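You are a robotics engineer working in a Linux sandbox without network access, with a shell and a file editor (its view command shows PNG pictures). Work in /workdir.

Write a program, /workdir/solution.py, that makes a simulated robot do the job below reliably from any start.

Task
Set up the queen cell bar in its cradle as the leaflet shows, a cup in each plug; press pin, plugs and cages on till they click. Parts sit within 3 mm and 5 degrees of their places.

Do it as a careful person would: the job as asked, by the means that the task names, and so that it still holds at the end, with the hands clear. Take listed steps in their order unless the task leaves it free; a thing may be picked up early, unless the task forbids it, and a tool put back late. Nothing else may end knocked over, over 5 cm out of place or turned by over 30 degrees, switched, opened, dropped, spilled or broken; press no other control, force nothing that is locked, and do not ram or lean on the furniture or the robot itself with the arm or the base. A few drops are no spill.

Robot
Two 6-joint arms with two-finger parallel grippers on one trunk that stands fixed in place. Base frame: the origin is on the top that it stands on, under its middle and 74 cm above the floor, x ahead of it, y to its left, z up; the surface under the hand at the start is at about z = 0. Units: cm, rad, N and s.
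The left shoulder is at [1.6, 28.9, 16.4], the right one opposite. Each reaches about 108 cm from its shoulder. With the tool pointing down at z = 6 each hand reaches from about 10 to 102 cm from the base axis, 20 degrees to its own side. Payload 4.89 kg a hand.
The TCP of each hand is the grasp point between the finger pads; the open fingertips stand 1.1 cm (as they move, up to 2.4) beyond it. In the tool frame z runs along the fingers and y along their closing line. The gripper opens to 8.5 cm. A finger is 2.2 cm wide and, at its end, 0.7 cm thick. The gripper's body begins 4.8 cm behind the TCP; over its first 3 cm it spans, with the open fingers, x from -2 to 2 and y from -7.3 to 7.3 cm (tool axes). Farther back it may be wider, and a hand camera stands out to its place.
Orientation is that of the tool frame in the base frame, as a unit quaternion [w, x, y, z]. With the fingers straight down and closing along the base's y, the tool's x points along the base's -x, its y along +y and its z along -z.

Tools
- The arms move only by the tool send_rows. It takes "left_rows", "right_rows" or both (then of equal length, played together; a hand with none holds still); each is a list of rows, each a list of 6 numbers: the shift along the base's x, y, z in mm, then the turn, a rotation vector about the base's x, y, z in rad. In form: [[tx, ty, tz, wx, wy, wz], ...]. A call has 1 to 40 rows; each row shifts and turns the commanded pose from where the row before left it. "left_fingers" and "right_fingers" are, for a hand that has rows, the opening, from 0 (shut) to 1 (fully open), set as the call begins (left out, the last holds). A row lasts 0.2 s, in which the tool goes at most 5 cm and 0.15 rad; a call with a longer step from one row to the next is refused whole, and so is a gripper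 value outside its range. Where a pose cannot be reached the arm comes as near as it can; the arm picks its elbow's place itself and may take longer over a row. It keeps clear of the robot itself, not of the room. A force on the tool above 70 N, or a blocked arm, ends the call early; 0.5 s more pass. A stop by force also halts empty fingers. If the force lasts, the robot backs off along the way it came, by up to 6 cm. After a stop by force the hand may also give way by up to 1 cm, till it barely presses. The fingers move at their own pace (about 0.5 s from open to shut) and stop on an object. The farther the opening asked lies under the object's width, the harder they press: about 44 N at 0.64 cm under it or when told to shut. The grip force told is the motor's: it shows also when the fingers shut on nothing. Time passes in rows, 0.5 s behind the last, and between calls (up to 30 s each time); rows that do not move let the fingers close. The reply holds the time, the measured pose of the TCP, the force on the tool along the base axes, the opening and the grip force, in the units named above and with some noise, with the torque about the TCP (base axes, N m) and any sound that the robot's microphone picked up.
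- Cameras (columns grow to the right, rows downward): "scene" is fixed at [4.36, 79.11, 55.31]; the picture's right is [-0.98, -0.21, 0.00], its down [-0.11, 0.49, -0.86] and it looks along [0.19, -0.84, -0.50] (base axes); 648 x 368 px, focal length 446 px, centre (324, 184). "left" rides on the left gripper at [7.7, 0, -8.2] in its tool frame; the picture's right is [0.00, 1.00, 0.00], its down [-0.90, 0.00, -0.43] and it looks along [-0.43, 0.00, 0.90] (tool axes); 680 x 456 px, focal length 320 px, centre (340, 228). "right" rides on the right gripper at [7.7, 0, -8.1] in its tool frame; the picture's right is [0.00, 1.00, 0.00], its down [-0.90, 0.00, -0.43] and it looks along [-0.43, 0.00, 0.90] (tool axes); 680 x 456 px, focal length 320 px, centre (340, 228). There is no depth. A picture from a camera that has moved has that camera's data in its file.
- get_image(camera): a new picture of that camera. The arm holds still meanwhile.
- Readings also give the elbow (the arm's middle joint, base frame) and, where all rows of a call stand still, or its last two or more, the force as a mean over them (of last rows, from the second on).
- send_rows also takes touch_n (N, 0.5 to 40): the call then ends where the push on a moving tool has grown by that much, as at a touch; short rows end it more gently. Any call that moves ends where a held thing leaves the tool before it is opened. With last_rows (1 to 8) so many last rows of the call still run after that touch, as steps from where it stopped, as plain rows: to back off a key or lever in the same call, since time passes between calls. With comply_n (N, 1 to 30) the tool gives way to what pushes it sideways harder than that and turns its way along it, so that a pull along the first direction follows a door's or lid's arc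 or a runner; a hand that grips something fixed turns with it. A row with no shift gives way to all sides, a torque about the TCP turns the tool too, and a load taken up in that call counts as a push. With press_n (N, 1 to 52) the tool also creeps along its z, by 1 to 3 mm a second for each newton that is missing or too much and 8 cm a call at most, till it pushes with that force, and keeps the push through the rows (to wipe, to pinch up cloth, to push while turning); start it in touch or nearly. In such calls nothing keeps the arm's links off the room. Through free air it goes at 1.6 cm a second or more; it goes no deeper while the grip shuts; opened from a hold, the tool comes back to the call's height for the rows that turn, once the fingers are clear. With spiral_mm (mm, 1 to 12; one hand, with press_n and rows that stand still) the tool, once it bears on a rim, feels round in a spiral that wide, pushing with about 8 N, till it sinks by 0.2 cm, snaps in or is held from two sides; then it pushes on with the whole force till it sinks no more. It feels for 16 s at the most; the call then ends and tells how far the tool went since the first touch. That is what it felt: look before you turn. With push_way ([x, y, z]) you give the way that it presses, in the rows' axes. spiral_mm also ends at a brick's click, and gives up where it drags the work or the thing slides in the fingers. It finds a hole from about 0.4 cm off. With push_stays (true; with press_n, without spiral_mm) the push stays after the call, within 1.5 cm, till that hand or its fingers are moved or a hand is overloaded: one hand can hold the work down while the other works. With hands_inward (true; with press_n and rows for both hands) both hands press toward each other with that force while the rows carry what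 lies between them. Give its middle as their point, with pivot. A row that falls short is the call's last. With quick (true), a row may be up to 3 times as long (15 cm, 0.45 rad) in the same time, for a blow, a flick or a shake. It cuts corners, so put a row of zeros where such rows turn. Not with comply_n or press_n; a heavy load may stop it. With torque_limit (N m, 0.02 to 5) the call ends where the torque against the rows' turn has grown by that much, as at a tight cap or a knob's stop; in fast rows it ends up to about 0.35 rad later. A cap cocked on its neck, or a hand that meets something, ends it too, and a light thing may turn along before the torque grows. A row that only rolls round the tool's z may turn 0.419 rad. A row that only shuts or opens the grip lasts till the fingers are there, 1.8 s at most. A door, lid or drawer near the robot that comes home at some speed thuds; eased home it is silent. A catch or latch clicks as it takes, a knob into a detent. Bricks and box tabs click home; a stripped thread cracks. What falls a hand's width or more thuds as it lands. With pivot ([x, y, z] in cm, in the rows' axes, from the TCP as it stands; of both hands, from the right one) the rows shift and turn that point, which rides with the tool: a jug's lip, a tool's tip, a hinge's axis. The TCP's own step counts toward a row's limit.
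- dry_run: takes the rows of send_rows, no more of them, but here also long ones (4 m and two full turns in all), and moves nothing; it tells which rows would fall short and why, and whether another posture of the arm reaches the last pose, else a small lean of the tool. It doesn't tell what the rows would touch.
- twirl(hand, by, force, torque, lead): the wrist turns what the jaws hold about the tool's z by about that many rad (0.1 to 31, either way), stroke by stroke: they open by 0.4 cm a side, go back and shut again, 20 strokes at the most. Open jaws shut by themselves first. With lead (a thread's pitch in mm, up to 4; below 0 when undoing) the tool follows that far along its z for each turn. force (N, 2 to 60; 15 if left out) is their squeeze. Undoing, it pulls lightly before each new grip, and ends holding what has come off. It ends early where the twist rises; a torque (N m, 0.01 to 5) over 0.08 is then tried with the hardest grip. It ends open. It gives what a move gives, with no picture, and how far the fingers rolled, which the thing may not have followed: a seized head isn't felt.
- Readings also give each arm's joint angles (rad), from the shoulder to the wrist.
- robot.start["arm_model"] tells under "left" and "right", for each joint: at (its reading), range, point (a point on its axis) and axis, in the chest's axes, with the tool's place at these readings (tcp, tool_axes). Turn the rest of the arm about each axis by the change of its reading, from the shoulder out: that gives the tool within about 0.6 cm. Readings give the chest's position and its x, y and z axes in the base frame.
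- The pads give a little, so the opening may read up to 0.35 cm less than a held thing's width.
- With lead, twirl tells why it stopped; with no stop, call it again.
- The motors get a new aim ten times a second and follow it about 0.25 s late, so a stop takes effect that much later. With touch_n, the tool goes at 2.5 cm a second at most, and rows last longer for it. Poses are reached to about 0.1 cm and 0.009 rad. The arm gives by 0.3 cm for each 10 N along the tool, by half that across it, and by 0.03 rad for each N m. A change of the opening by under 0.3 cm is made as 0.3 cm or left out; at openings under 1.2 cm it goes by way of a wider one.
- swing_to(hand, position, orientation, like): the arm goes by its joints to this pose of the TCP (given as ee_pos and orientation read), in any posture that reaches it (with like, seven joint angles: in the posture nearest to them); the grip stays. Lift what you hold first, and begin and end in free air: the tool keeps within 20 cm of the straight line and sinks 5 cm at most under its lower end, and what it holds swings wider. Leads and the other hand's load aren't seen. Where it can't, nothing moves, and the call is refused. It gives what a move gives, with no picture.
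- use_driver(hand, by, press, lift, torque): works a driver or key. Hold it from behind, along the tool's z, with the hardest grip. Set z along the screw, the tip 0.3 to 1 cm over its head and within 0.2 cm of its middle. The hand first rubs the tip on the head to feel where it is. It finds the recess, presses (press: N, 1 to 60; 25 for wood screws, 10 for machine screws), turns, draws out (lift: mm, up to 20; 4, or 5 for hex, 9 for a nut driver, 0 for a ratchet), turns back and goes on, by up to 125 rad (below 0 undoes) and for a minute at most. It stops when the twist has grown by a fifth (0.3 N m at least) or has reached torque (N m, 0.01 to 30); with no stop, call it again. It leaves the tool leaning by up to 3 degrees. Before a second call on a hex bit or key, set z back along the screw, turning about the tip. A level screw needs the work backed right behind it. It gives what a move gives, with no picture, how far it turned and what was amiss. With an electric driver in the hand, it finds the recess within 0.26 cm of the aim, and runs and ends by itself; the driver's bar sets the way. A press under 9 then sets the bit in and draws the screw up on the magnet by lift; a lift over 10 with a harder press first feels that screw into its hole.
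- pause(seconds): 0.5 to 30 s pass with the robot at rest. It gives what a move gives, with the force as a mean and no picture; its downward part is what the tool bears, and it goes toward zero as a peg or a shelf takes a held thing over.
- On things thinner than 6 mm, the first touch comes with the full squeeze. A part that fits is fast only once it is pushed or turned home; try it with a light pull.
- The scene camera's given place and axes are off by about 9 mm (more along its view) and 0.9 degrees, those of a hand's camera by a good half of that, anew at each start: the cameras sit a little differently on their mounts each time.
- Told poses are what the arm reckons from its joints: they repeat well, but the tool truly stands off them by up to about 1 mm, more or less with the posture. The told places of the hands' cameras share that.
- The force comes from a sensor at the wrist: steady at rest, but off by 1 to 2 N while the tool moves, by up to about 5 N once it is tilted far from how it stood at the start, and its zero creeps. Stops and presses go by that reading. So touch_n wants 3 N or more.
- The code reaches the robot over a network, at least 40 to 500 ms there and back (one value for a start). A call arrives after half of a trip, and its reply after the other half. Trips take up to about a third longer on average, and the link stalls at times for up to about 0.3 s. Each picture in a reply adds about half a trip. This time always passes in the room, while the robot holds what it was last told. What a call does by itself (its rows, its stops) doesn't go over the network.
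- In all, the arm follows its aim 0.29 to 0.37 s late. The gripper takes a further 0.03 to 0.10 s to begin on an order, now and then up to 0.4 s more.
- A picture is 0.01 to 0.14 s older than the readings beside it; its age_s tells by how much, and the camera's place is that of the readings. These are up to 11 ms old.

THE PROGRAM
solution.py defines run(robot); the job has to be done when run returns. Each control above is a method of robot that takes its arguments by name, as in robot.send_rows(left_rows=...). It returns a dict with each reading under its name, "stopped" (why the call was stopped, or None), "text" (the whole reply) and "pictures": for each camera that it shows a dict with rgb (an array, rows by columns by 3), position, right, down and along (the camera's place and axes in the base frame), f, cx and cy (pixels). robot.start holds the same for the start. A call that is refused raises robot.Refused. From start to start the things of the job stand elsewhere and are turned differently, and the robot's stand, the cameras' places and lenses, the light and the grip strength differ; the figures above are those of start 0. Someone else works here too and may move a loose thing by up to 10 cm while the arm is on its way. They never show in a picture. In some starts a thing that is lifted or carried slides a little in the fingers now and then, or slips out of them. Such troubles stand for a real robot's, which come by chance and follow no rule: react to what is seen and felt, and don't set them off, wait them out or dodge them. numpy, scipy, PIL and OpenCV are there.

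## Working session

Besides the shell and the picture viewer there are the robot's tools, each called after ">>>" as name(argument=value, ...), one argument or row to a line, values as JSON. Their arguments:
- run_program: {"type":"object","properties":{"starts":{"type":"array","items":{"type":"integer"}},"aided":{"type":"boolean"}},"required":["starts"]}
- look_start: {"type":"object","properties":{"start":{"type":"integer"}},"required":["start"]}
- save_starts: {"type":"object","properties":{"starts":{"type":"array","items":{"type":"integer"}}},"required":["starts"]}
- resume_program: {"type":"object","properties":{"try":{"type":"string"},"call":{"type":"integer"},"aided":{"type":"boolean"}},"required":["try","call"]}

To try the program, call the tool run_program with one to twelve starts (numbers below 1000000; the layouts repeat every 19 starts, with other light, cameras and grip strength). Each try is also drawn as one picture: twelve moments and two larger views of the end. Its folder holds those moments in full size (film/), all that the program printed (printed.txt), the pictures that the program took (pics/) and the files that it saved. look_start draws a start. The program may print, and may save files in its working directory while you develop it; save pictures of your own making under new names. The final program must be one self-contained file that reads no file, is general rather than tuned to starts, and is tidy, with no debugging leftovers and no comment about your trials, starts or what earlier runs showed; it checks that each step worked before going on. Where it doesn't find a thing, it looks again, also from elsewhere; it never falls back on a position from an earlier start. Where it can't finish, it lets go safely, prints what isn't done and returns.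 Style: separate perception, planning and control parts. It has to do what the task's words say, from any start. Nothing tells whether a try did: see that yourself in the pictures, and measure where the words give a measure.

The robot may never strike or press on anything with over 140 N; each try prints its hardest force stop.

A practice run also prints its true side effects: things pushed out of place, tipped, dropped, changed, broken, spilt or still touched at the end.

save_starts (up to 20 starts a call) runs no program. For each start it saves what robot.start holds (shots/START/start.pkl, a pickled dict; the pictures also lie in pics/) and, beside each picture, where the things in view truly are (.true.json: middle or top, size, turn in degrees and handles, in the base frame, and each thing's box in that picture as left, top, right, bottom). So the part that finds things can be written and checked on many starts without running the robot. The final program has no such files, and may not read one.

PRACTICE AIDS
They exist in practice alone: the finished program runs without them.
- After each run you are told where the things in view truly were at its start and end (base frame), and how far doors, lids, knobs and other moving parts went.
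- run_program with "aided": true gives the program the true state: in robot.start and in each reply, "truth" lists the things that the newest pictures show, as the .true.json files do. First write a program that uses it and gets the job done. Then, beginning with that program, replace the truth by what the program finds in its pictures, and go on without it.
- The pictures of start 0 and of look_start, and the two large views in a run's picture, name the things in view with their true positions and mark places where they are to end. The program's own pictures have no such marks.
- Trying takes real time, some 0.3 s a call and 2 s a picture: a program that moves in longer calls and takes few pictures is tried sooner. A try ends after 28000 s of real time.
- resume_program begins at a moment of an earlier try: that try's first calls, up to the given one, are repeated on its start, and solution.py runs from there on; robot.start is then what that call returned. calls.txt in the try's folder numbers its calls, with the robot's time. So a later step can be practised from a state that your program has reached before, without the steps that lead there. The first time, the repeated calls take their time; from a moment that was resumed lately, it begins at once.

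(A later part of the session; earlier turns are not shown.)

View /workdir/runs/002_start7/pics/000_scene.png

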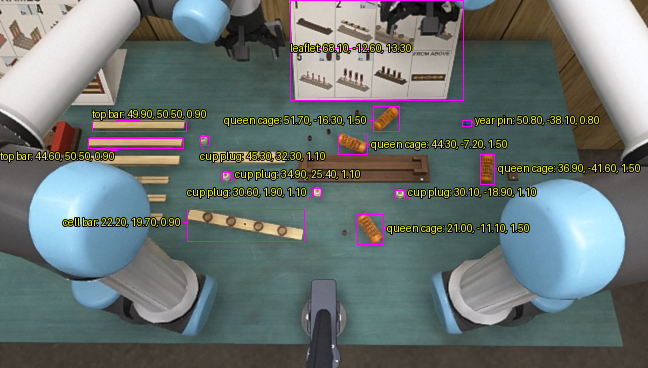

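```bash
cd /workdir; cat > lib0.py <<'EOF'
import numpy as np, pickle, os, time
from scipy.spatial.transform import Rotation as Rot
DOWN=np.array([[-1,0,0],[0,1,0],[0,0,-1.]])
def Rz(a): return Rot.from_rotvec([0,0,a]).as_matrix()
def Ry(a): return Rot.from_rotvec([0,a,0]).as_matrix()
def Rx(a): return Rot.from_rotvec([a,0,0]).as_matrix()
class Rb:
    def __init__(s,robot):
        s.r=robot; s.last=robot.start; s.n=0
    def pose(s,h):
        q=s.last[h+'_orientation']
        return np.array(s.last[h+'_ee_pos'],float),Rot.from_quat([q[1],q[2],q[3],q[0]]).as_matrix()
    def move(s,h,p,R=None,step=4.0,fingers=None,settle=0,**kw):
        p0,R0=s.pose(h)
        if R is None: R=R0
        d=np.array(p,float)-p0; w=Rot.from_matrix(R@R0.T).as_rotvec()
        n=int(max(1,np.ceil(np.linalg.norm(d)/step),np.ceil(np.linalg.norm(w)/0.14)))
        rows=[list(d*10/n)+list(w/n)]*n+[[0]*6]*settle
        for i in range(0,len(rows),40):
            a={h+'_rows':[[float(x) for x in r] for r in rows[i:i+40]]}
            if fingers is not None: a[h+'_fingers']=fingers
            s.last=s.r.send_rows(**a,**kw)
            if s.last['stopped']: print('STOP',s.last['stopped']); break
        return s.last
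    def shot(s,c,name):
        r=s.r.get_image(camera=c)
        pic=r['pictures'][c]
        pickle.dump(dict(pic=pic,last={k:v for k,v in r.items() if k!='pictures'}),open(name+'.pkl','wb'))
        return pic
    def cam_at(s,h,target,R,dist):
        c=np.array([7.7,0,-8.2]); al=np.array([-0.43,0,0.903])
        p=np.array(target)-R@al*dist-R@c
        return s.move(h,p,R)
EOF
cat > solution.py <<'EOF'
import sys, os
print(os.getcwd(), os.listdir('.'), os.path.exists('/workdir/lib0.py'))
sys.path.insert(0,'/workdir')
from lib0 import *
def run(robot):
    b=Rb(robot)
    print([m for m in dir(robot) if not m.startswith('_')])
    r=b.move('left',[40,12,30],DOWN); print(r['text']); print(r.keys(), r['pictures'].keys())
    R=Ry(-0.5)@DOWN
    for i,(y,z,x) in enumerate([(14,18,69),(4,18,69),(-6,18,68),(-15,18,67),(-15,7,60),(-6,7,61),(4,7,62),(14,7,62)]):
        b.cam_at('left',[x,y,z],R,21)
        b.shot('left',f'leaf{i}')
    b.move('left',[40,12,30],DOWN)
    V=Ry(0.445)@DOWN
    for i,(t,d) in enumerate([((36,0,2),30),((36,10,2),17),((36,-14,2),17),((43.4,16,1),16),((47.1,9.3,1),15),((36,25,1),25)]):
        b.cam_at('left',t,V,d); b.shot('left',f'L{i}')
    for i,(t,d) in enumerate([((43.4,16,1),15),((47.1,9.3,1),15),((36,10,2),17),((36,-14,2),17)]):
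        b.cam_at('left',t,Ry(-0.3)@DOWN,d+3); b.shot('left',f'LS{i}')
    b.move('left',[40,30,30],DOWN)
    b.move('right',[40,-35,25],DOWN)
    for i,(t,d) in enumerate([((41.7,-35.8,1),15),((32.6,-23.8,1.5),17),((21.9,-23.5,1),30),((21.9,-23.5,1),17),((36,-46,1),17)]):
        b.cam_at('right',t,V,d); b.shot('right',f'R{i}')
    for i,(t,d) in enumerate([((41.7,-35.8,1),17),((32.6,-23.8,1.5),20),((51.1,-25.8,1.5),20)]):
        b.cam_at('right',t,Ry(-0.3)@DOWN,d); b.shot('right',f'RS{i}')
    print(b.last['text'])
EOF
```

```text
(no output)
```

>>> run_program(
  starts=[0],
  aided=true,
)

```text
start 0: the program ran to its end; ended at 82 s after 56 calls; force stops 0; side effects: none; picture: runs/003_start0/film.png
truly, at the start (base frame, cm): cell bar middle [21.9, -23.5, 0.9], turned 77.0 degrees; cell cup middle [48.3, 0.6, 0.9], turned -151.0 degrees; cell cup middle [47.1, 9.3, 0.9], turned 25.0 degrees; cell cup middle [20.2, 26.3, 0.9], turned -109.0 degrees; cell cup middle [29.5, 31.5, 0.9], turned 136.0 degrees; cup plug middle [17.1, 4.7, 1.1], turned 133.0 degrees; queen cage middle [51.1, -25.8, 1.5], turned -92.0 degrees; cup plug middle [29.3, 35.8, 1.1], turned -63.0 degrees; queen cage middle [32.6, -23.8, 1.5], turned -165.0 degrees; cup plug middle [15.9, 31.4, 1.1], turned 176.0 degrees; queen cage middle [58.0, -29.9, 1.5], turned -69.0 degrees; cup plug middle [43.4, 16.0, 1.1], turned -178.0 degrees; queen cage middle [27.4, -46.1, 1.5], turned -34.0 degrees; year pin middle [41.7, -35.8, 0.8], turned -63.0 degrees; leaflet middle [65.7, -0.8, 13.3], turned -85.0 degrees
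truly, at the end (base frame, cm): cell bar middle [21.9, -23.5, 0.9], turned 77.0 degrees; cell cup middle [48.3, 0.6, 0.9], turned -151.0 degrees; cell cup middle [47.1, 9.3, 0.9], turned 25.0 degrees; cell cup middle [20.2, 26.3, 0.9], turned -109.0 degrees; cell cup middle [29.5, 31.5, 0.9], turned 136.0 degrees; cup plug middle [17.1, 4.7, 1.1], turned 133.0 degrees; queen cage middle [51.1, -25.8, 1.5], turned -92.0 degrees; cup plug middle [29.3, 35.8, 1.1], turned -63.0 degrees; queen cage middle [32.6, -23.8, 1.5], turned -165.0 degrees; cup plug middle [15.9, 31.4, 1.1], turned 176.0 degrees; queen cage middle [58.0, -29.9, 1.5], turned -69.0 degrees; cup plug middle [43.4, 16.0, 1.1], turned -178.0 degrees; queen cage middle [27.4, -46.1, 1.5], turned -34.0 degrees; year pin middle [41.7, -35.8, 0.8], turned -63.0 degrees; leaflet middle [65.7, -0.8, 13.3], turned -85.0 degrees; top bar middle [49.9, 60.5, 0.9], turned -90.0 degrees
/workdir/runs/003_start0 ['.link', 'solution.py', 'printed.txt', 'pics'] True
['Refused', 'start']
time_s: 1.7
left_ee_pos: [40.02, 12.06, 29.97]
left_orientation: [0.002, -0.002, 1.0, 0.0]
left_ft_force: [0.2, -0.7, 0.4]
left_torque: [0.11, 0.04, 0.0]
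left_opening: 8.51
left_grasp_force: 0.0
left_joint angles: [0.422, -0.134, 0.0, 1.819, 1.686, 1.571, 0.426]
left_elbow: [0.5, 43.7, 58.48]
right_ee_pos: [57.53, -45.63, 27.33]
right_orientation: [0.0, 0.0, 1.0, 0.001]
right_ft_force: [0.2, 0.0, 0.1]
right_torque: [-0.01, 0.03, 0.0]
right_opening: 8.51
right_grasp_force: 0.0
right_joint angles: [-0.333, 0.033, 0.0, 1.726, 1.759, 1.569, -0.333]
right_elbow: [7.5, -41.8, 58.89]
left joints allow a turn about the tool's z of: [3.491, -2.618]
chest position: [0.01, -0.01, 16.41]
chest axes: [[1.0, 0.0001, 0.0], [-0.0001, 1.0, 0.0], [0.0, 0.0, 1.0]]
dict_keys(['stopped', 'text', 'time_s', 'left_ee_pos', 'left_orientation', 'left_ft_force', 'left_torque', 'left_opening', 'left_grasp_force', 'left_joint angles', 'left_elbow', 'right_ee_pos', 'right_orientation', 'right_ft_force', 'right_torque', 'right_opening', 'right_grasp_force', 'right_joint angles', 'right_elbow', "left joints allow a turn about the tool's z of", 'chest position', 'chest axes', 'truth', 'pictures']) dict_keys([])
time_s: 81.5
left_ee_pos: [39.99, 30.01, 30.0]
left_orientation: [-0.002, -0.001, 1.0, -0.001]
left_ft_force: [0.1, -0.5, -0.1]
left_torque: [0.08, 0.01, 0.01]
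left_opening: 8.51
left_grasp_force: 0.1
left_joint angles: [-0.044, -0.377, 0.0, 1.99, 1.609, 1.569, -0.042]
left_elbow: [-9.61, 40.61, 55.9]
right_ee_pos: [47.44, -25.78, 10.56]
right_orientation: [0.147, 0.0, 0.989, 0.002]
right_ft_force: [-0.3, -0.4, 0.1]
right_torque: [0.05, -0.01, 0.02]
right_opening: 8.51
right_grasp_force: 0.1
right_joint angles: [0.077, -0.033, 0.0, 2.402, 2.663, 1.59, 0.073]
right_elbow: [4.61, -41.39, 58.91]
right joints allow a turn about the tool's z of: [2.967, -3.142]
chest position: [0.01, -0.01, 16.41]
chest axes: [[1.0, 0.0001, 0.0], [-0.0001, 1.0, 0.0], [0.0, 0.0, 1.0]]
```

```bash
cd /workdir; ls runs/003_start0 runs/003_start0/pics | head -80; cat runs/003_start0/calls.txt | head; cat > mont.py <<'EOF'
import sys,pickle,cv2,numpy as np
def load(f):
    if f.endswith('.pkl'): return pickle.load(open(f,'rb'))['pic']['rgb'][:,:,::-1].copy()
    return cv2.imread(f)
def mont(fs,out,cols=3,rot=False,scale=1,crop=None,label=True):
    ims=[]
    for f in fs:
        im=load(f) if isinstance(f,str) else f
        if crop: im=im[crop[1]:crop[3],crop[0]:crop[2]]
        if rot: im=im[::-1,::-1].copy()
        if scale!=1: im=cv2.resize(im,None,fx=scale,fy=scale,interpolation=cv2.INTER_CUBIC if scale>1 else cv2.INTER_AREA)
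        im=im.copy()
        if label and isinstance(f,str): cv2.putText(im,f.split('/')[-1][:-4],(4,16),0,0.55,(0,255,255),1)
        ims.append(im)
    H=max(i.shape[0] for i in ims);W=max(i.shape[1] for i in ims)
    ims=[np.pad(i,((0,H-i.shape[0]),(0,W-i.shape[1]),(0,0))) for i in ims]
    while len(ims)%cols: ims.append(np.zeros_like(ims[0]))
    cv2.imwrite(out,np.vstack([np.hstack(ims[i:i+cols]) for i in range(0,len(ims),cols)]),[1,93])
if __name__=='__main__':
    mont(sys.argv[3:],sys.argv[1],int(sys.argv[2]))
EOF
python3 -c "
from mont import *
d='runs/003_start0/'
mont([d+f'leaf{i}.pkl' for i in (0,2,7,5)],'v/a.jpg',2,rot=True,scale=1.4)
mont([d+f'leaf{i}.pkl' for i in (1,3,6,4)],'v/b.jpg',2,rot=True,scale=1.4)
"
```

```text
runs/003_start0:
L0.pkl
L1.pkl
L2.pkl
L3.pkl
L4.pkl
L5.pkl
LS0.pkl
LS1.pkl
LS2.pkl
LS3.pkl
R0.pkl
R1.pkl
R2.pkl
R3.pkl
R4.pkl
RS0.pkl
RS1.pkl
RS2.pkl
calls.txt
film
film.png
leaf0.pkl
leaf1.pkl
leaf2.pkl
leaf3.pkl
leaf4.pkl
leaf5.pkl
leaf6.pkl
leaf7.pkl
pics
printed.txt
solution.py

runs/003_start0/pics:
000_left.json
000_left.png
000_right.json
000_right.png
000_scene.json
000_scene.png
003_left.json
003_left.png
006_left.json
006_left.png
008_left.json
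008_left.png
010_left.json
010_left.png
013_left.json
013_left.png
015_left.json
015_left.png
018_left.json
018_left.png
020_left.json
020_left.png
024_left.json
024_left.png
027_left.json
027_left.png
030_left.json
030_left.png
032_left.json
032_left.png
035_left.json
035_left.png
037_left.json
037_left.png
040_left.json
040_left.png
042_left.json
042_left.png
045_left.json
045_left.png
047_left.json
047_left.png
052_right.json
052_right.png
055_right.json
1 1.7 s send_rows
2 4.0 s send_rows
3 4.5 s get_image
4 6.4 s send_rows
5 6.9 s get_image
6 8.8 s send_rows
7 9.3 s get_image
8 11.2 s send_rows
9 11.7 s get_image
10 13.8 s send_rows
```

View /workdir/v/a.jpg

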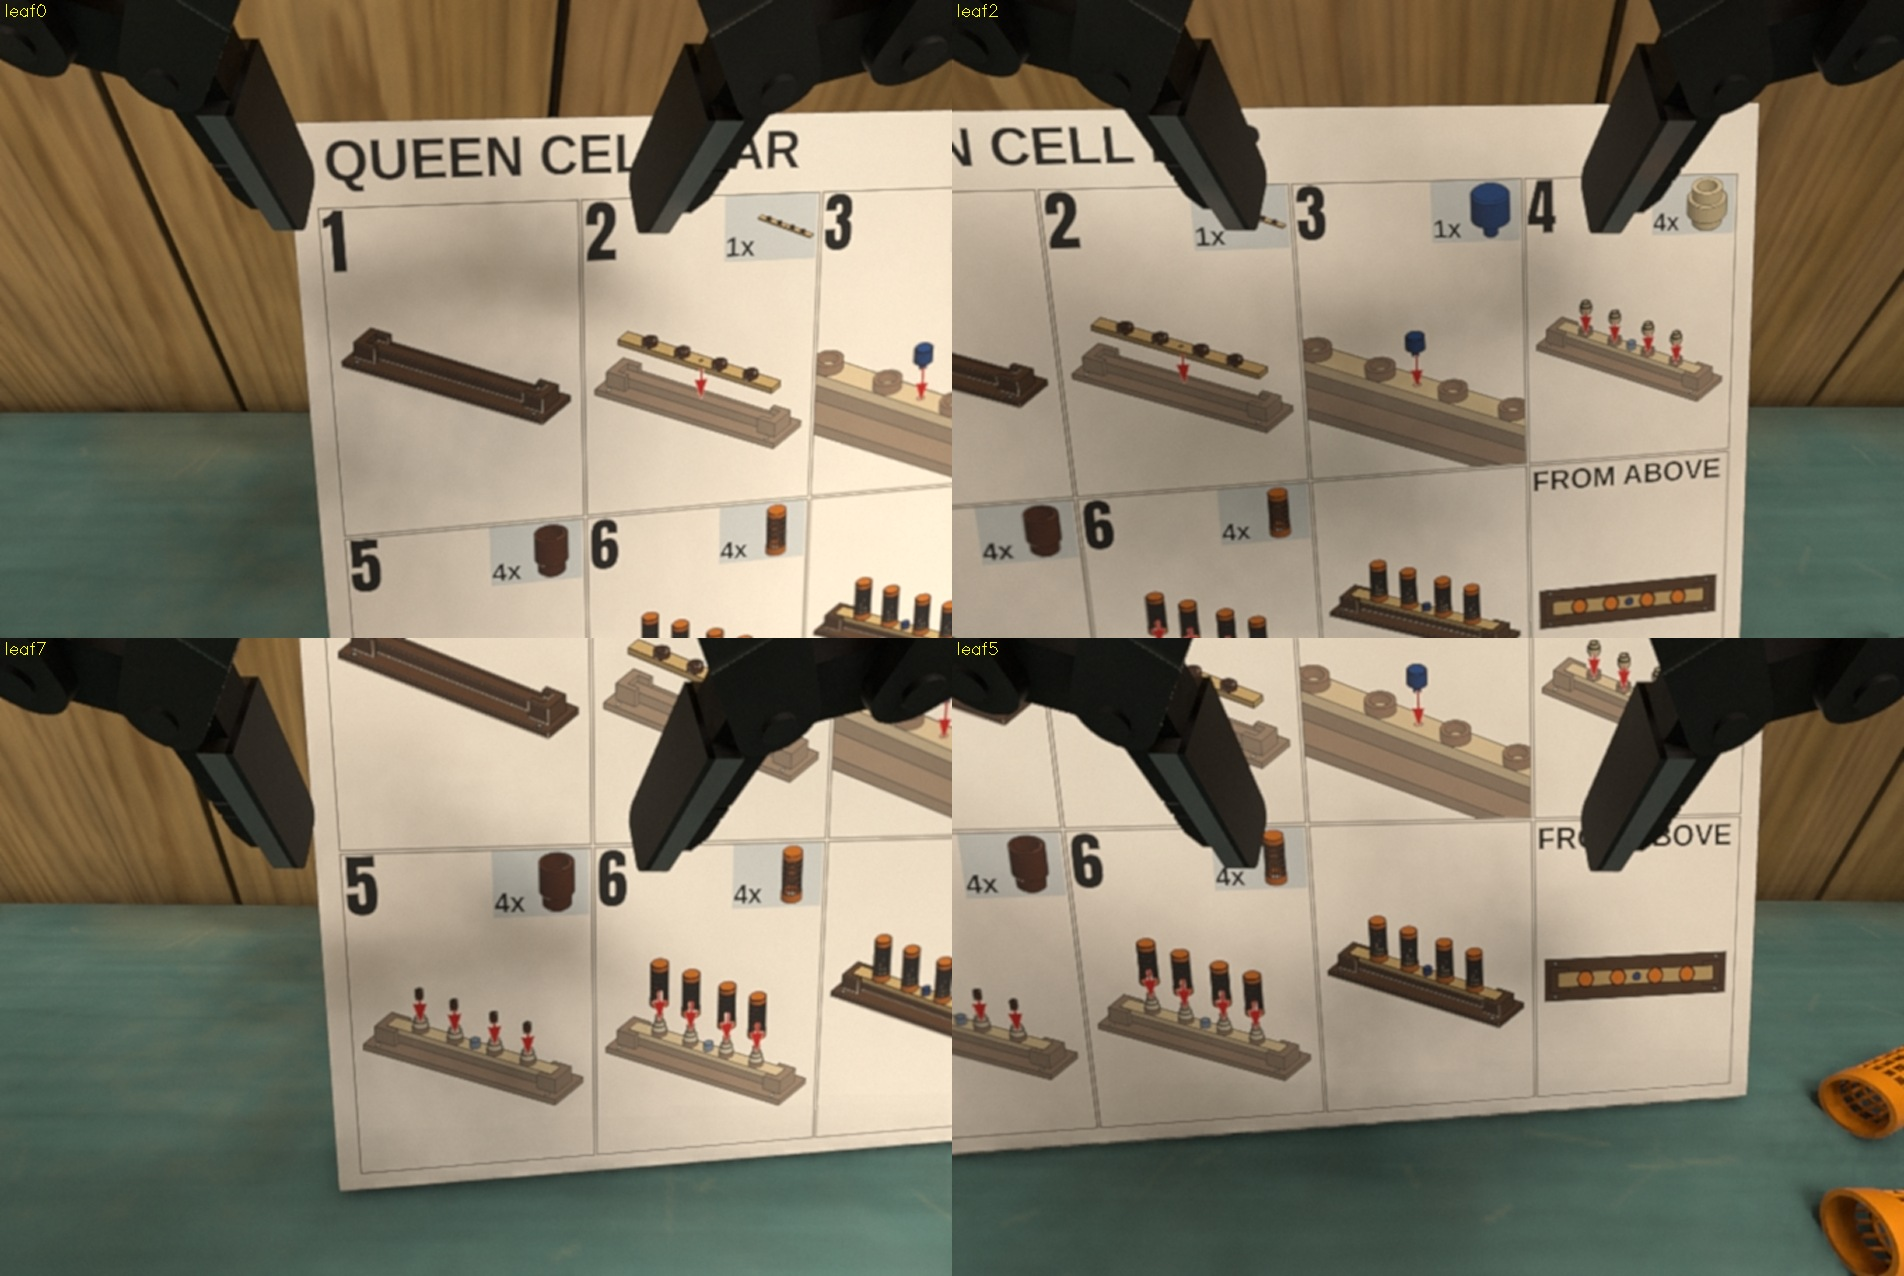

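```bash
cd /workdir; python3 -c "
from mont import *
d='runs/003_start0/'
mont([d+f'{n}.pkl' for n in ['L0','L1','L2','L3','L4','L5','LS0','LS2','LS3']],'v/a.jpg',3,rot=True)
mont([d+f'{n}.pkl' for n in ['R0','R1','R2','R3','R4','RS0','RS1','RS2']],'v/b.jpg',3,rot=True)
"
```

```text
(no output)
```

View /workdir/v/a.jpg

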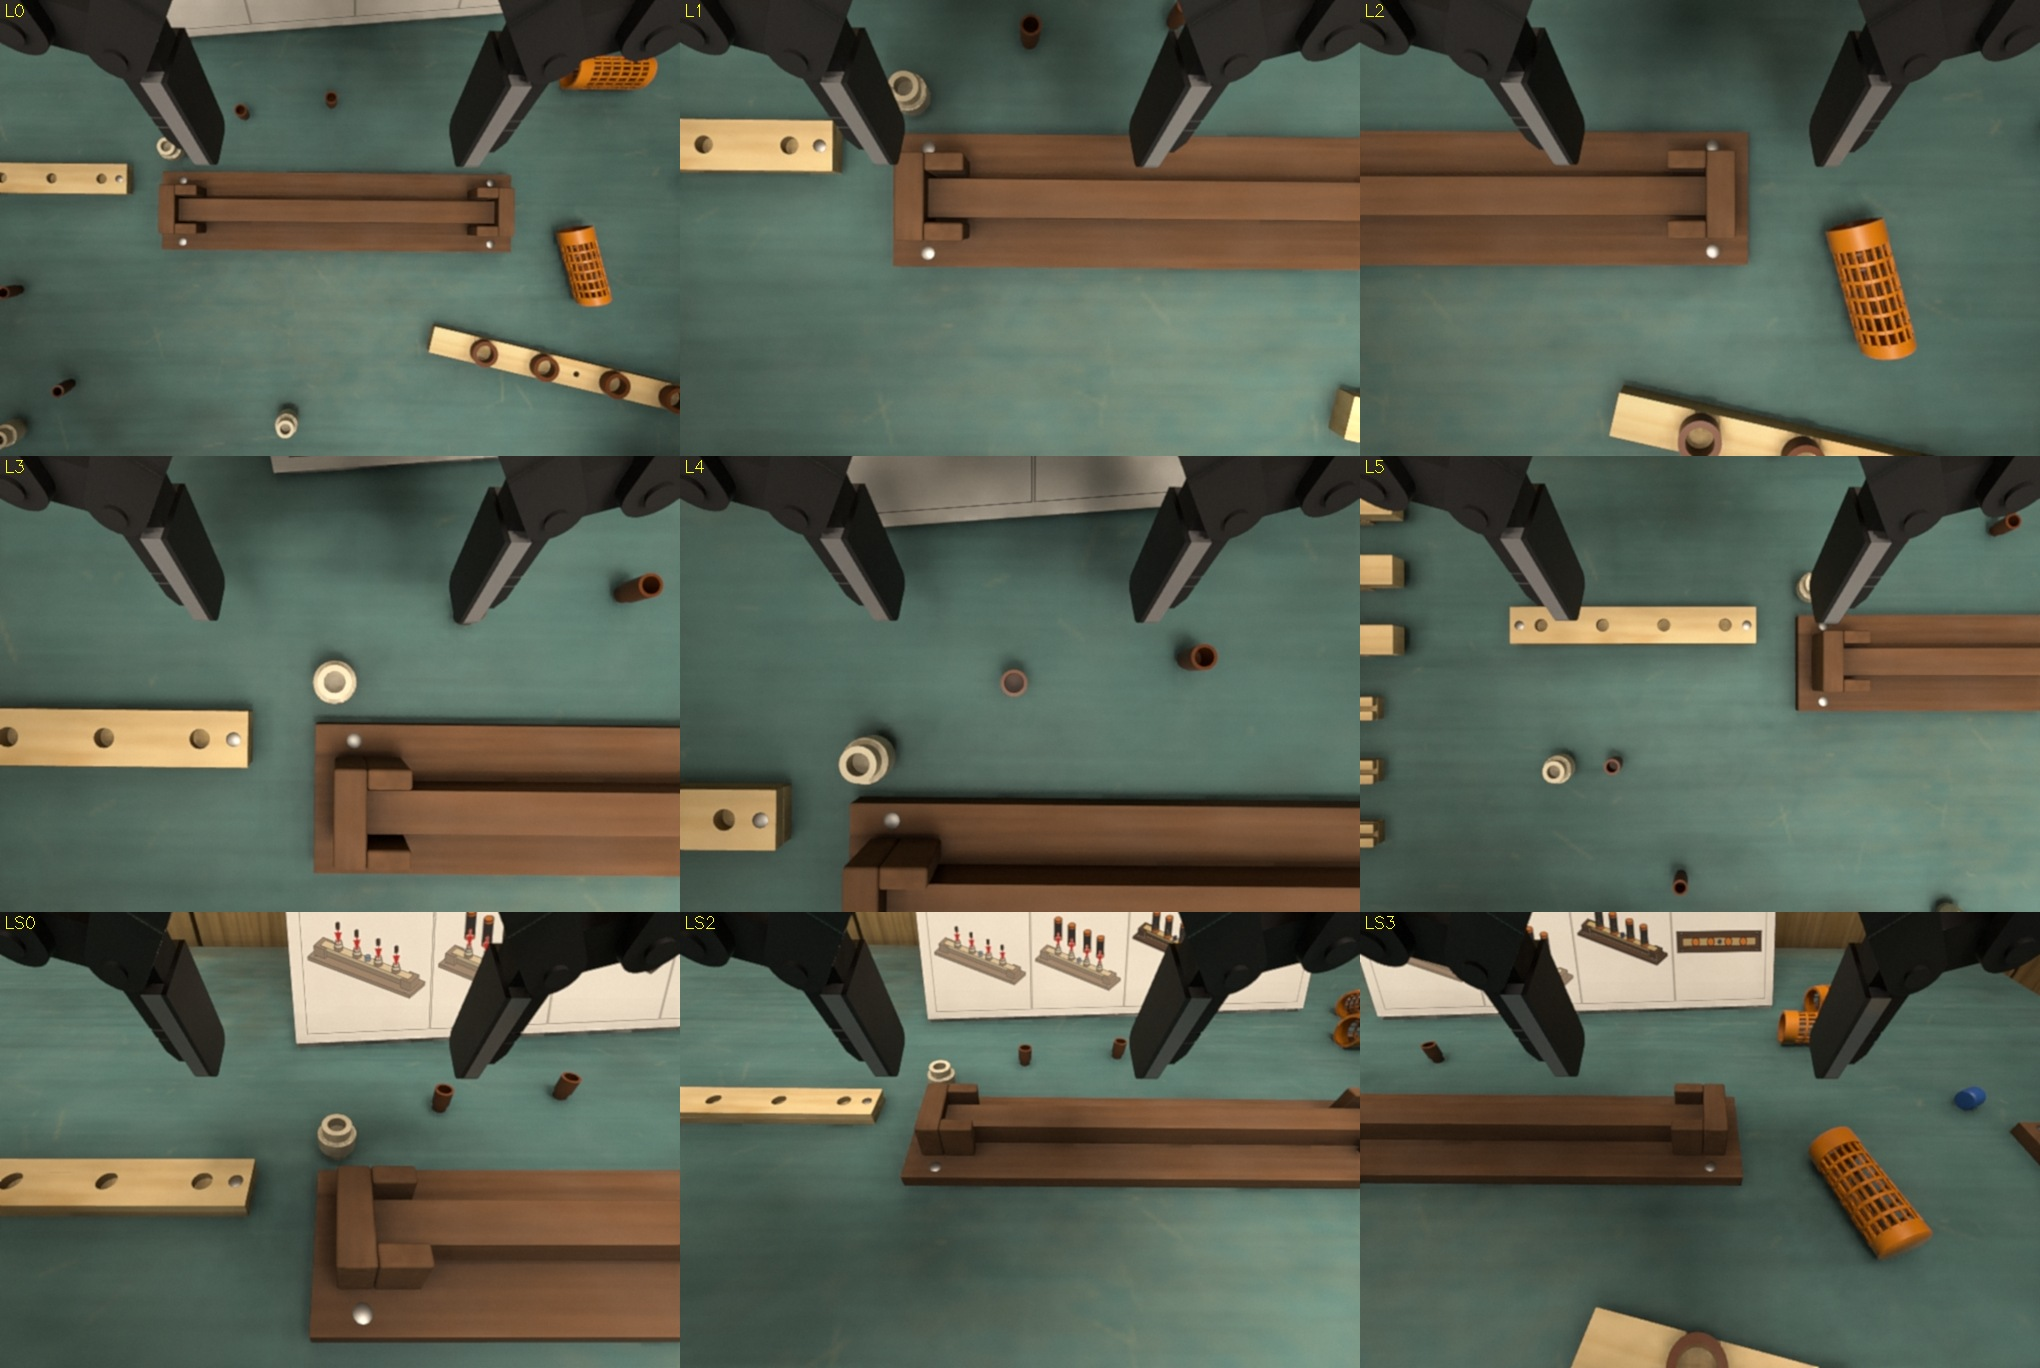

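View /workdir/v/b.jpg

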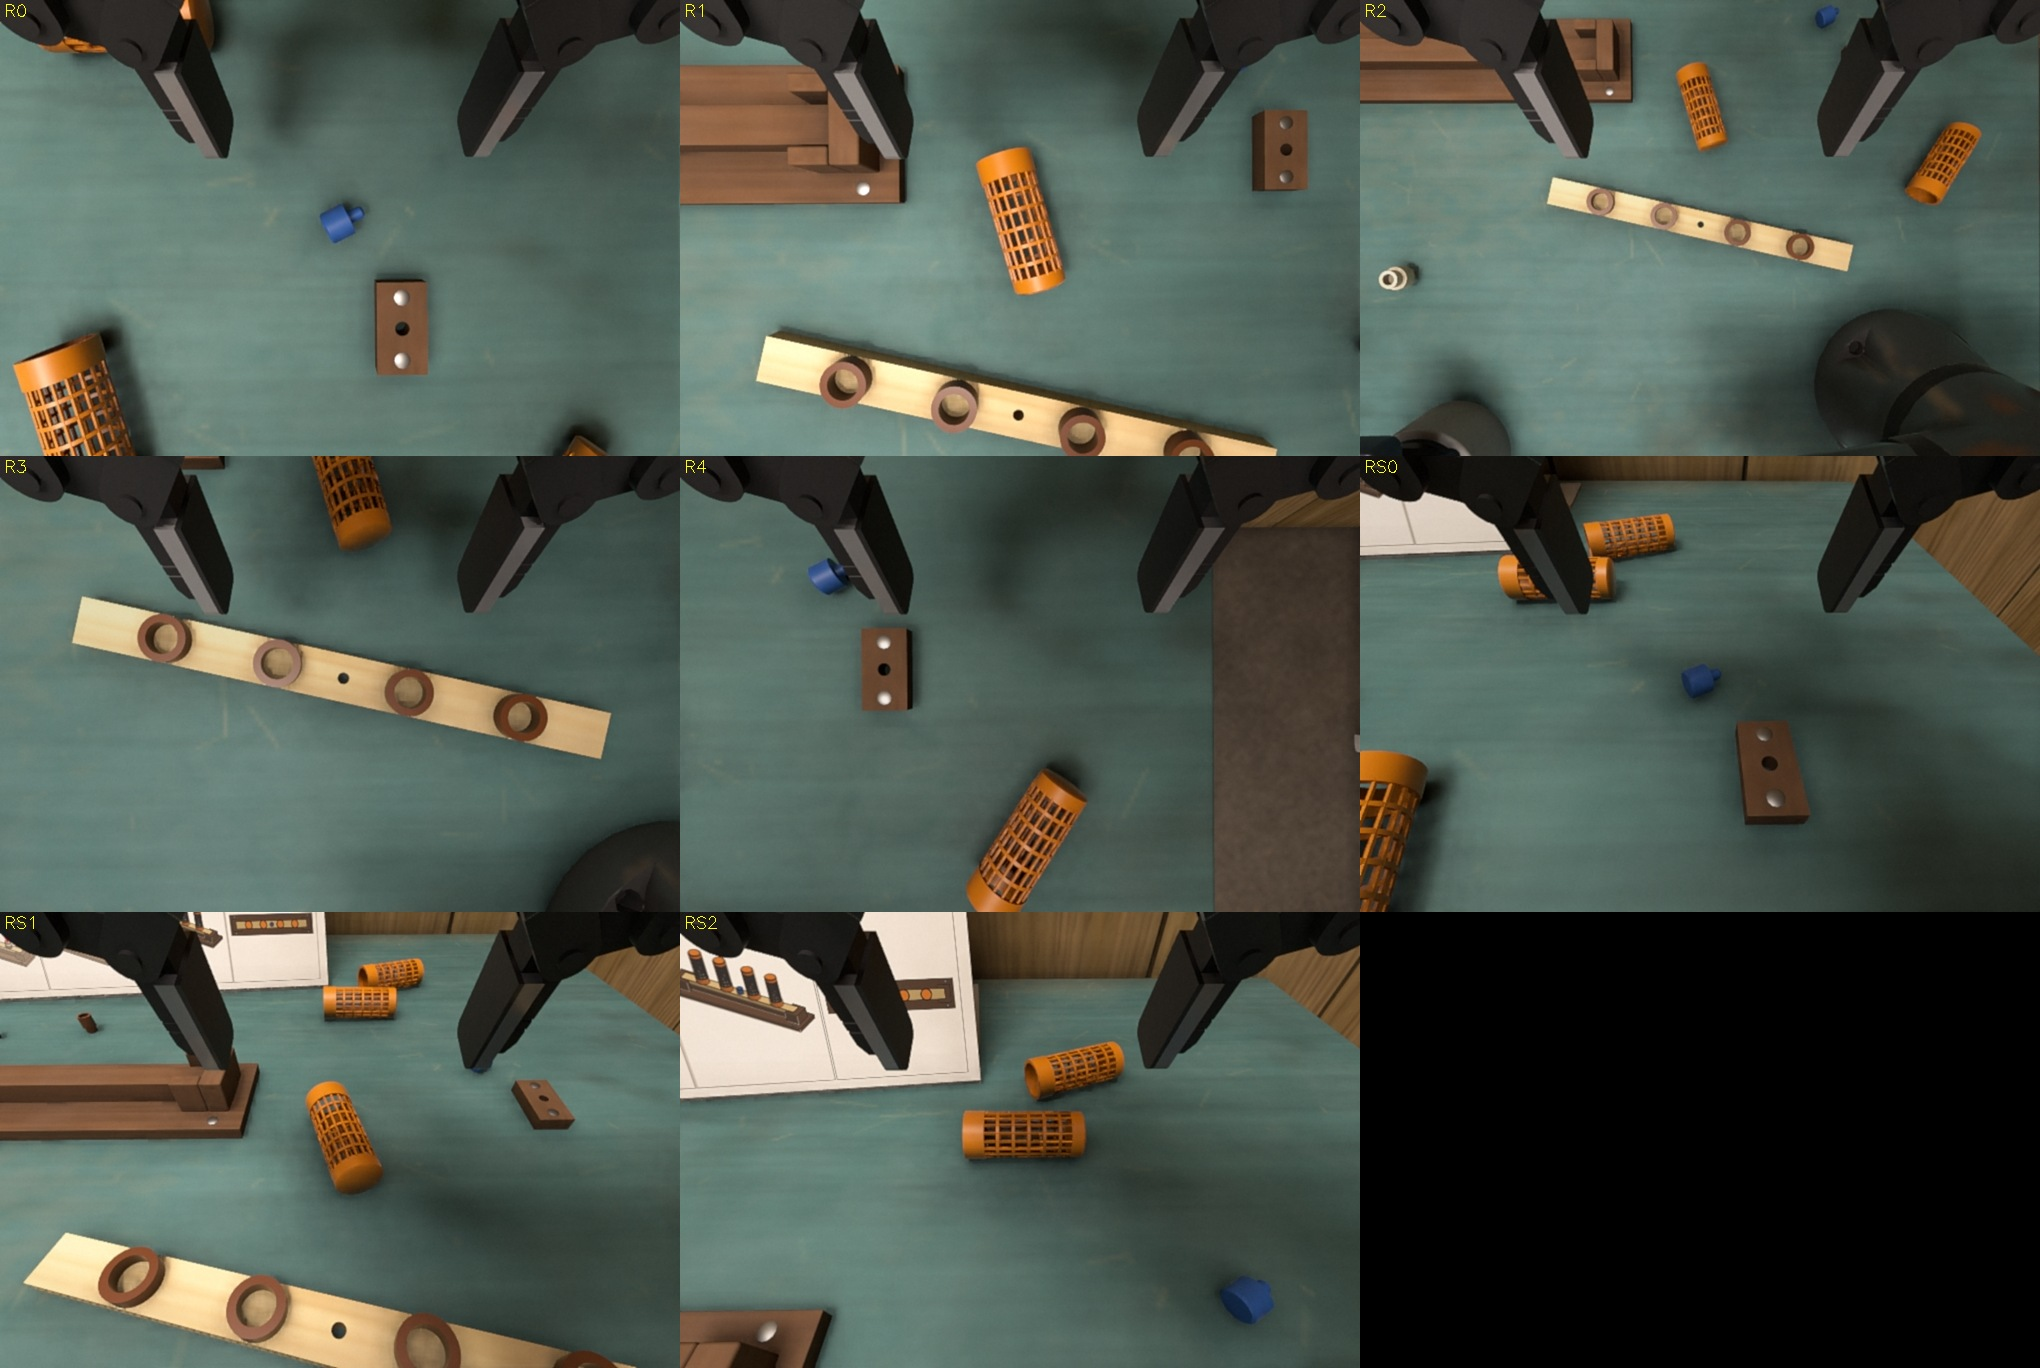

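```bash
cd /workdir; cat > solution.py <<'EOF'
import sys, os
sys.path.insert(0,'/workdir')
from lib0 import *
def run(robot):
    b=Rb(robot); t0=time.time()
    for h,s in (('left',1),('right',-1)):
        b.move(h,[40,20*s,30],DOWN)
        b.shot(h,f'{h}_open')
        k=0
        for yaw,tilt,ty,d in [(0,.445,-2,27),(0,0,-2,27),(0,0,10,19),(0,-.3,-14,20),(0.8,0,-14,20),(1.57,0,-14,20),(1.57,.445,-2,30),(1.57,0,10,20),(2.3,0.3,10,20),(-0.8,0,10,20),(-1.57,0,10,20),(-1.57,.445,-2,30),(-1.57,0,-14,20),(-2.3,.3,-14,20)]:
            R=Rz(yaw)@Ry(tilt)@DOWN
            if k==9: b.move(h,[36,0,20],DOWN)
            b.cam_at(h,[36,ty,2],R,d); b.move(h,*b.pose(h),settle=1); b.shot(h,f'{h}_c{k}'); k+=1
        b.move(h,[36,0,25],DOWN)
        for o in (1,.75,.5,.35,.25,.14,0):
            b.move(h,*b.pose(h),fingers=o,settle=3); b.shot(h,f'{h}_o{int(o*100)}'); print(o,b.last[h+'_opening'])
        b.move(h,[45,40*s,30],DOWN,fingers=1)
        print(time.time()-t0)
EOF
```

```text
(no output)
```

>>> run_program(
  starts=[0],
)

```text
start 0: the program ran to its end; ended at 195 s after 122 calls; force stops 0; side effects: none; picture: runs/004_start0/film.png
truly, at the start (base frame, cm): cell bar middle [21.9, -23.5, 0.9], turned 77.0 degrees; cell cup middle [48.3, 0.6, 0.9], turned -151.0 degrees; cell cup middle [47.1, 9.3, 0.9], turned 25.0 degrees; cell cup middle [20.2, 26.3, 0.9], turned -109.0 degrees; cell cup middle [29.5, 31.5, 0.9], turned 136.0 degrees; cup plug middle [17.1, 4.7, 1.1], turned 133.0 degrees; queen cage middle [51.1, -25.8, 1.5], turned -92.0 degrees; cup plug middle [29.3, 35.8, 1.1], turned -63.0 degrees; queen cage middle [32.6, -23.8, 1.5], turned -165.0 degrees; cup plug middle [15.9, 31.4, 1.1], turned 176.0 degrees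; queen cage middle [58.0, -29.9, 1.5], turned -69.0 degrees; cup plug middle [43.4, 16.0, 1.1], turned -178.0 degrees; queen cage middle [27.4, -46.1, 1.5], turned -34.0 degrees; year pin middle [41.7, -35.8, 0.8], turned -63.0 degrees; leaflet middle [65.7, -0.8, 13.3], turned -85.0 degrees
truly, at the end (base frame, cm): cell bar middle [21.9, -23.5, 0.9], turned 77.0 degrees; cell cup middle [48.3, 0.6, 0.9], turned -151.0 degrees; cell cup middle [47.1, 9.3, 0.9], turned 25.0 degrees; cell cup middle [20.2, 26.3, 0.9], turned -109.0 degrees; cell cup middle [29.5, 31.5, 0.9], turned 136.0 degrees; queen cage middle [51.1, -25.8, 1.5], turned -92.0 degrees; cup plug middle [29.3, 35.8, 1.1], turned -63.0 degrees; queen cage middle [32.6, -23.8, 1.5], turned -165.0 degrees; cup plug middle [15.9, 31.4, 1.1], turned 176.0 degrees; queen cage middle [58.0, -29.9, 1.5], turned -69.0 degrees; cup plug middle [43.4, 16.0, 1.1], turned -178.0 degrees; queen cage middle [27.4, -46.1, 1.5], turned -34.0 degrees; year pin middle [41.7, -35.8, 0.8], turned -63.0 degrees; top bar middle [49.9, 60.5, 0.9], turned -90.0 degrees
1 8.51
0.75 6.43
0.5 4.24
0.35 2.91
0.25 2.11
0.14 1.25
0 0.0
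62.12072229385376
1 8.51
0.75 6.4
0.5 4.19
0.35 3.01
0.25 2.11
0.14 1.2
0 0.0
130.03137230873108
```

```bash
cd /workdir; ls runs
```

```text
002_start7
003_start0
004_start0
```

```bash
cd /workdir; python3 -c "
from mont import *
d='runs/004_start0/'
mont([d+f'left_c{n}.pkl' for n in range(14)]+[d+'left_o25.pkl',d+'left_o0.pkl'],'v/a.jpg',4,scale=0.7)
import pickle
for n in range(14):
    p=pickle.load(open(d+f'left_c{n}.pkl','rb')); print(p['last']['left_ee_pos'],p['last']['left_orientation'],p['pic']['position'],p['pic']['along'],p['pic']['age_s'])
"
```

```text
Traceback (most recent call last):
  File "<string>", line 7, in <module>
    p=pickle.load(open(d+f'left_c{n}.pkl','rb')); print(p['last']['left_ee_pos'],p['last']['left_orientation'],p['pic']['position'],p['pic']['along'],p['pic']['age_s'])
                                                        ~~~~~~~~~^^^^^^^^^^^^^^^
KeyError: 'left_ee_pos'
```

View /workdir/v/a.jpg

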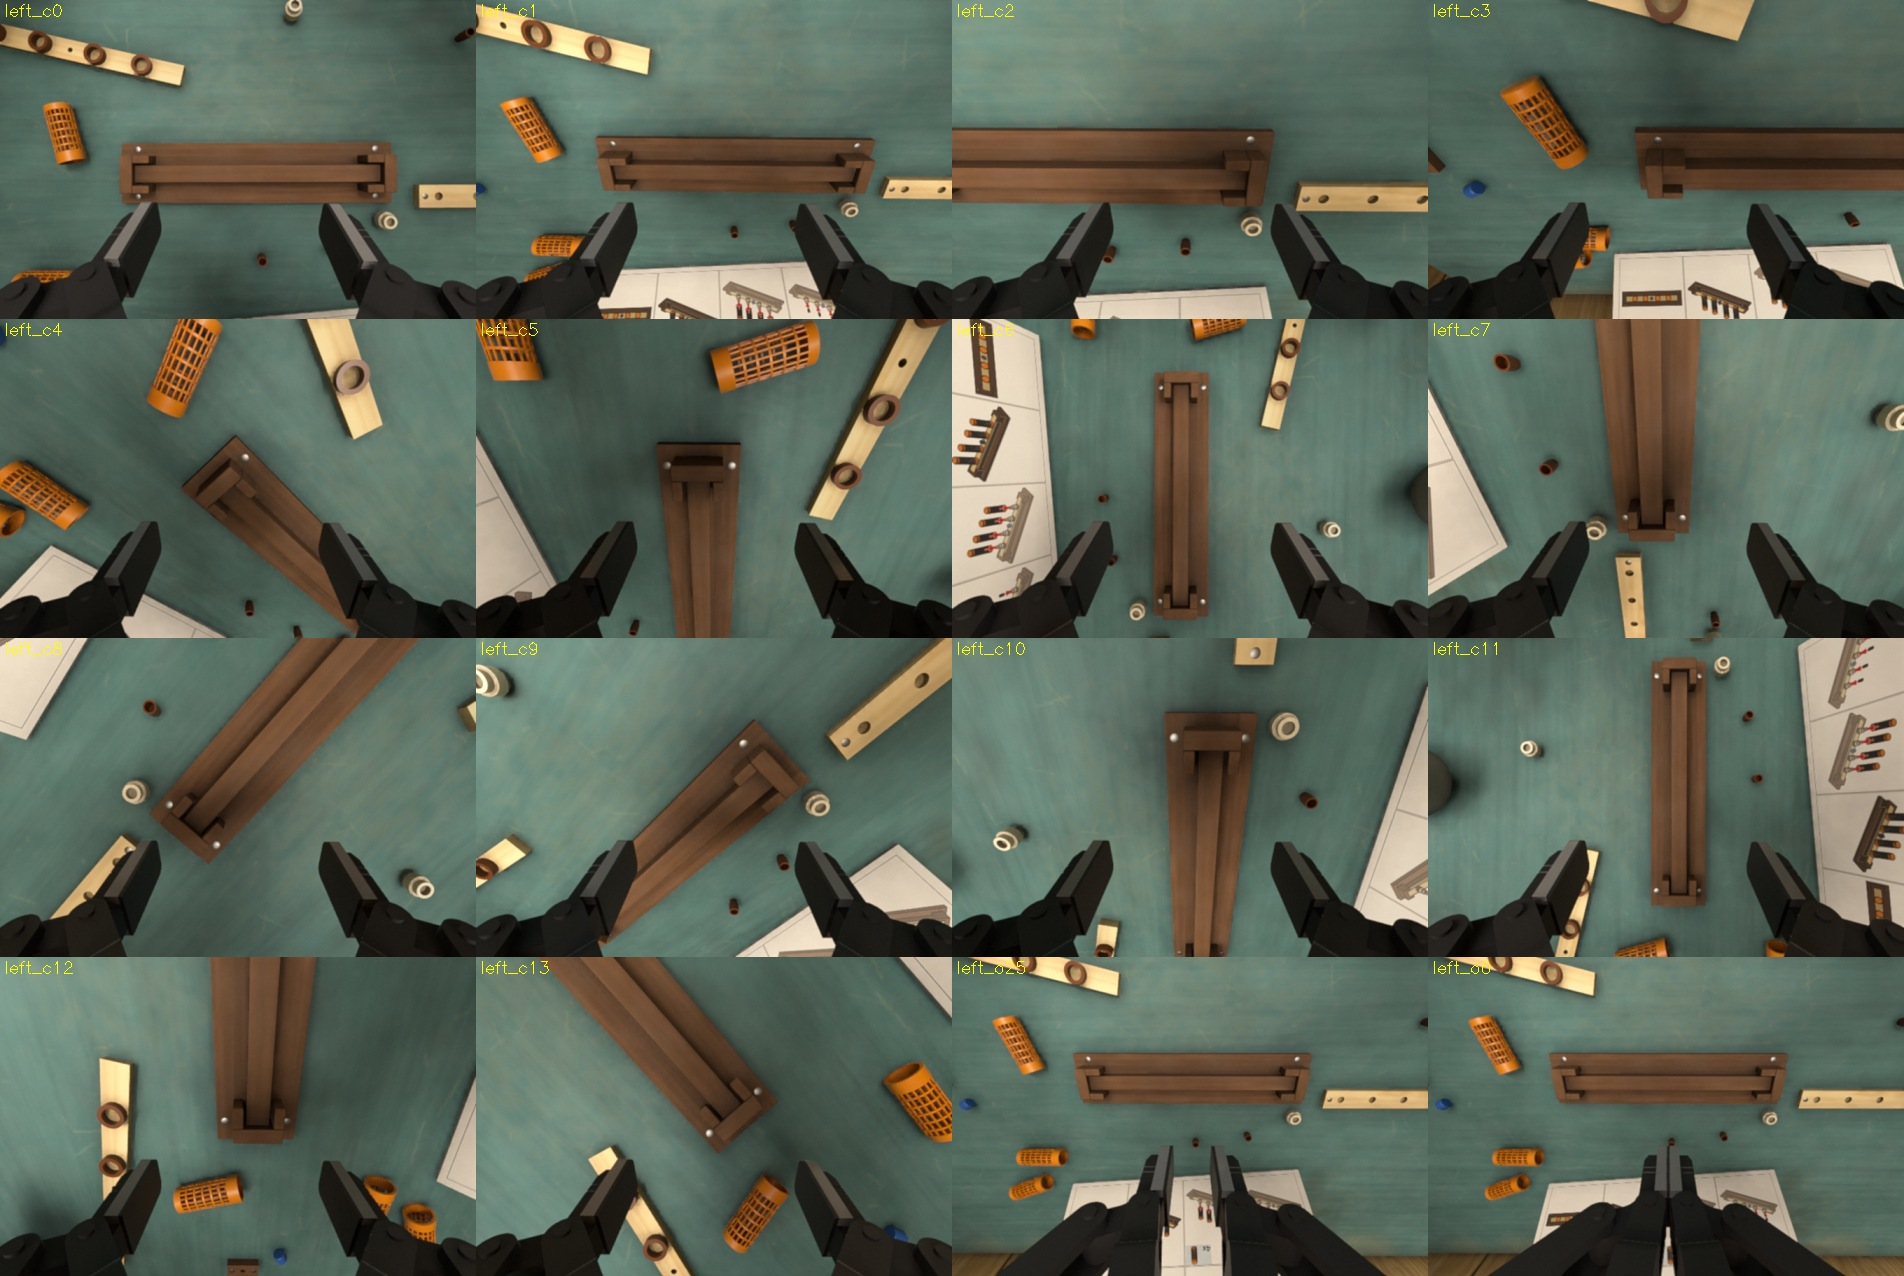

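```bash
cd /workdir; python3 -c "
from mont import *
d='runs/004_start0/'
p=pickle.load(open(d+f'left_c1.pkl','rb')); print(p['last']); print({k:v for k,v in p['pic'].items() if k!='rgb'})
e='runs/003_start0/'
def c(f,x,y,w=120,s=4):
    im=load(f); x=int(np.clip(x-w//2,0,680-w)); y=int(np.clip(y-w//2,0,456-w))
    return cv2.resize(im[y:y+w,x:x+w],None,fx=s,fy=s,interpolation=cv2.INTER_CUBIC)
mont([c(e+'LS0.pkl',680-338,456-225,60,8),c(e+'LS1.pkl',340,228,60,8),c(e+'R0.pkl',680-340,456-222,60,8),c(e+'L4.pkl',680-187,456-303,80,6),
c(e+'RS2.pkl',680-343,456-222,160,3),c(e+'LS0.pkl',680-385,456-320,160,3),c(e+'RS1.pkl',680-290,456-400,120,4),c(d+'left_o25.pkl',340,330,160,3)],'v/a.jpg',4)
"
```

```text
{'stopped': None, 'text': 'taken', 'taken': ''}
{'position': array([24.45, -1.92, 26.26]), 'right': array([-4.0e-04,  1.0e+00, -9.4e-03]), 'down': array([0.9027, 0.0045, 0.4302]), 'along': array([ 0.4303, -0.0083, -0.9027]), 'f': 320.5, 'cx': 340.0, 'cy': 228.0, 'age_s': 0.041}
```

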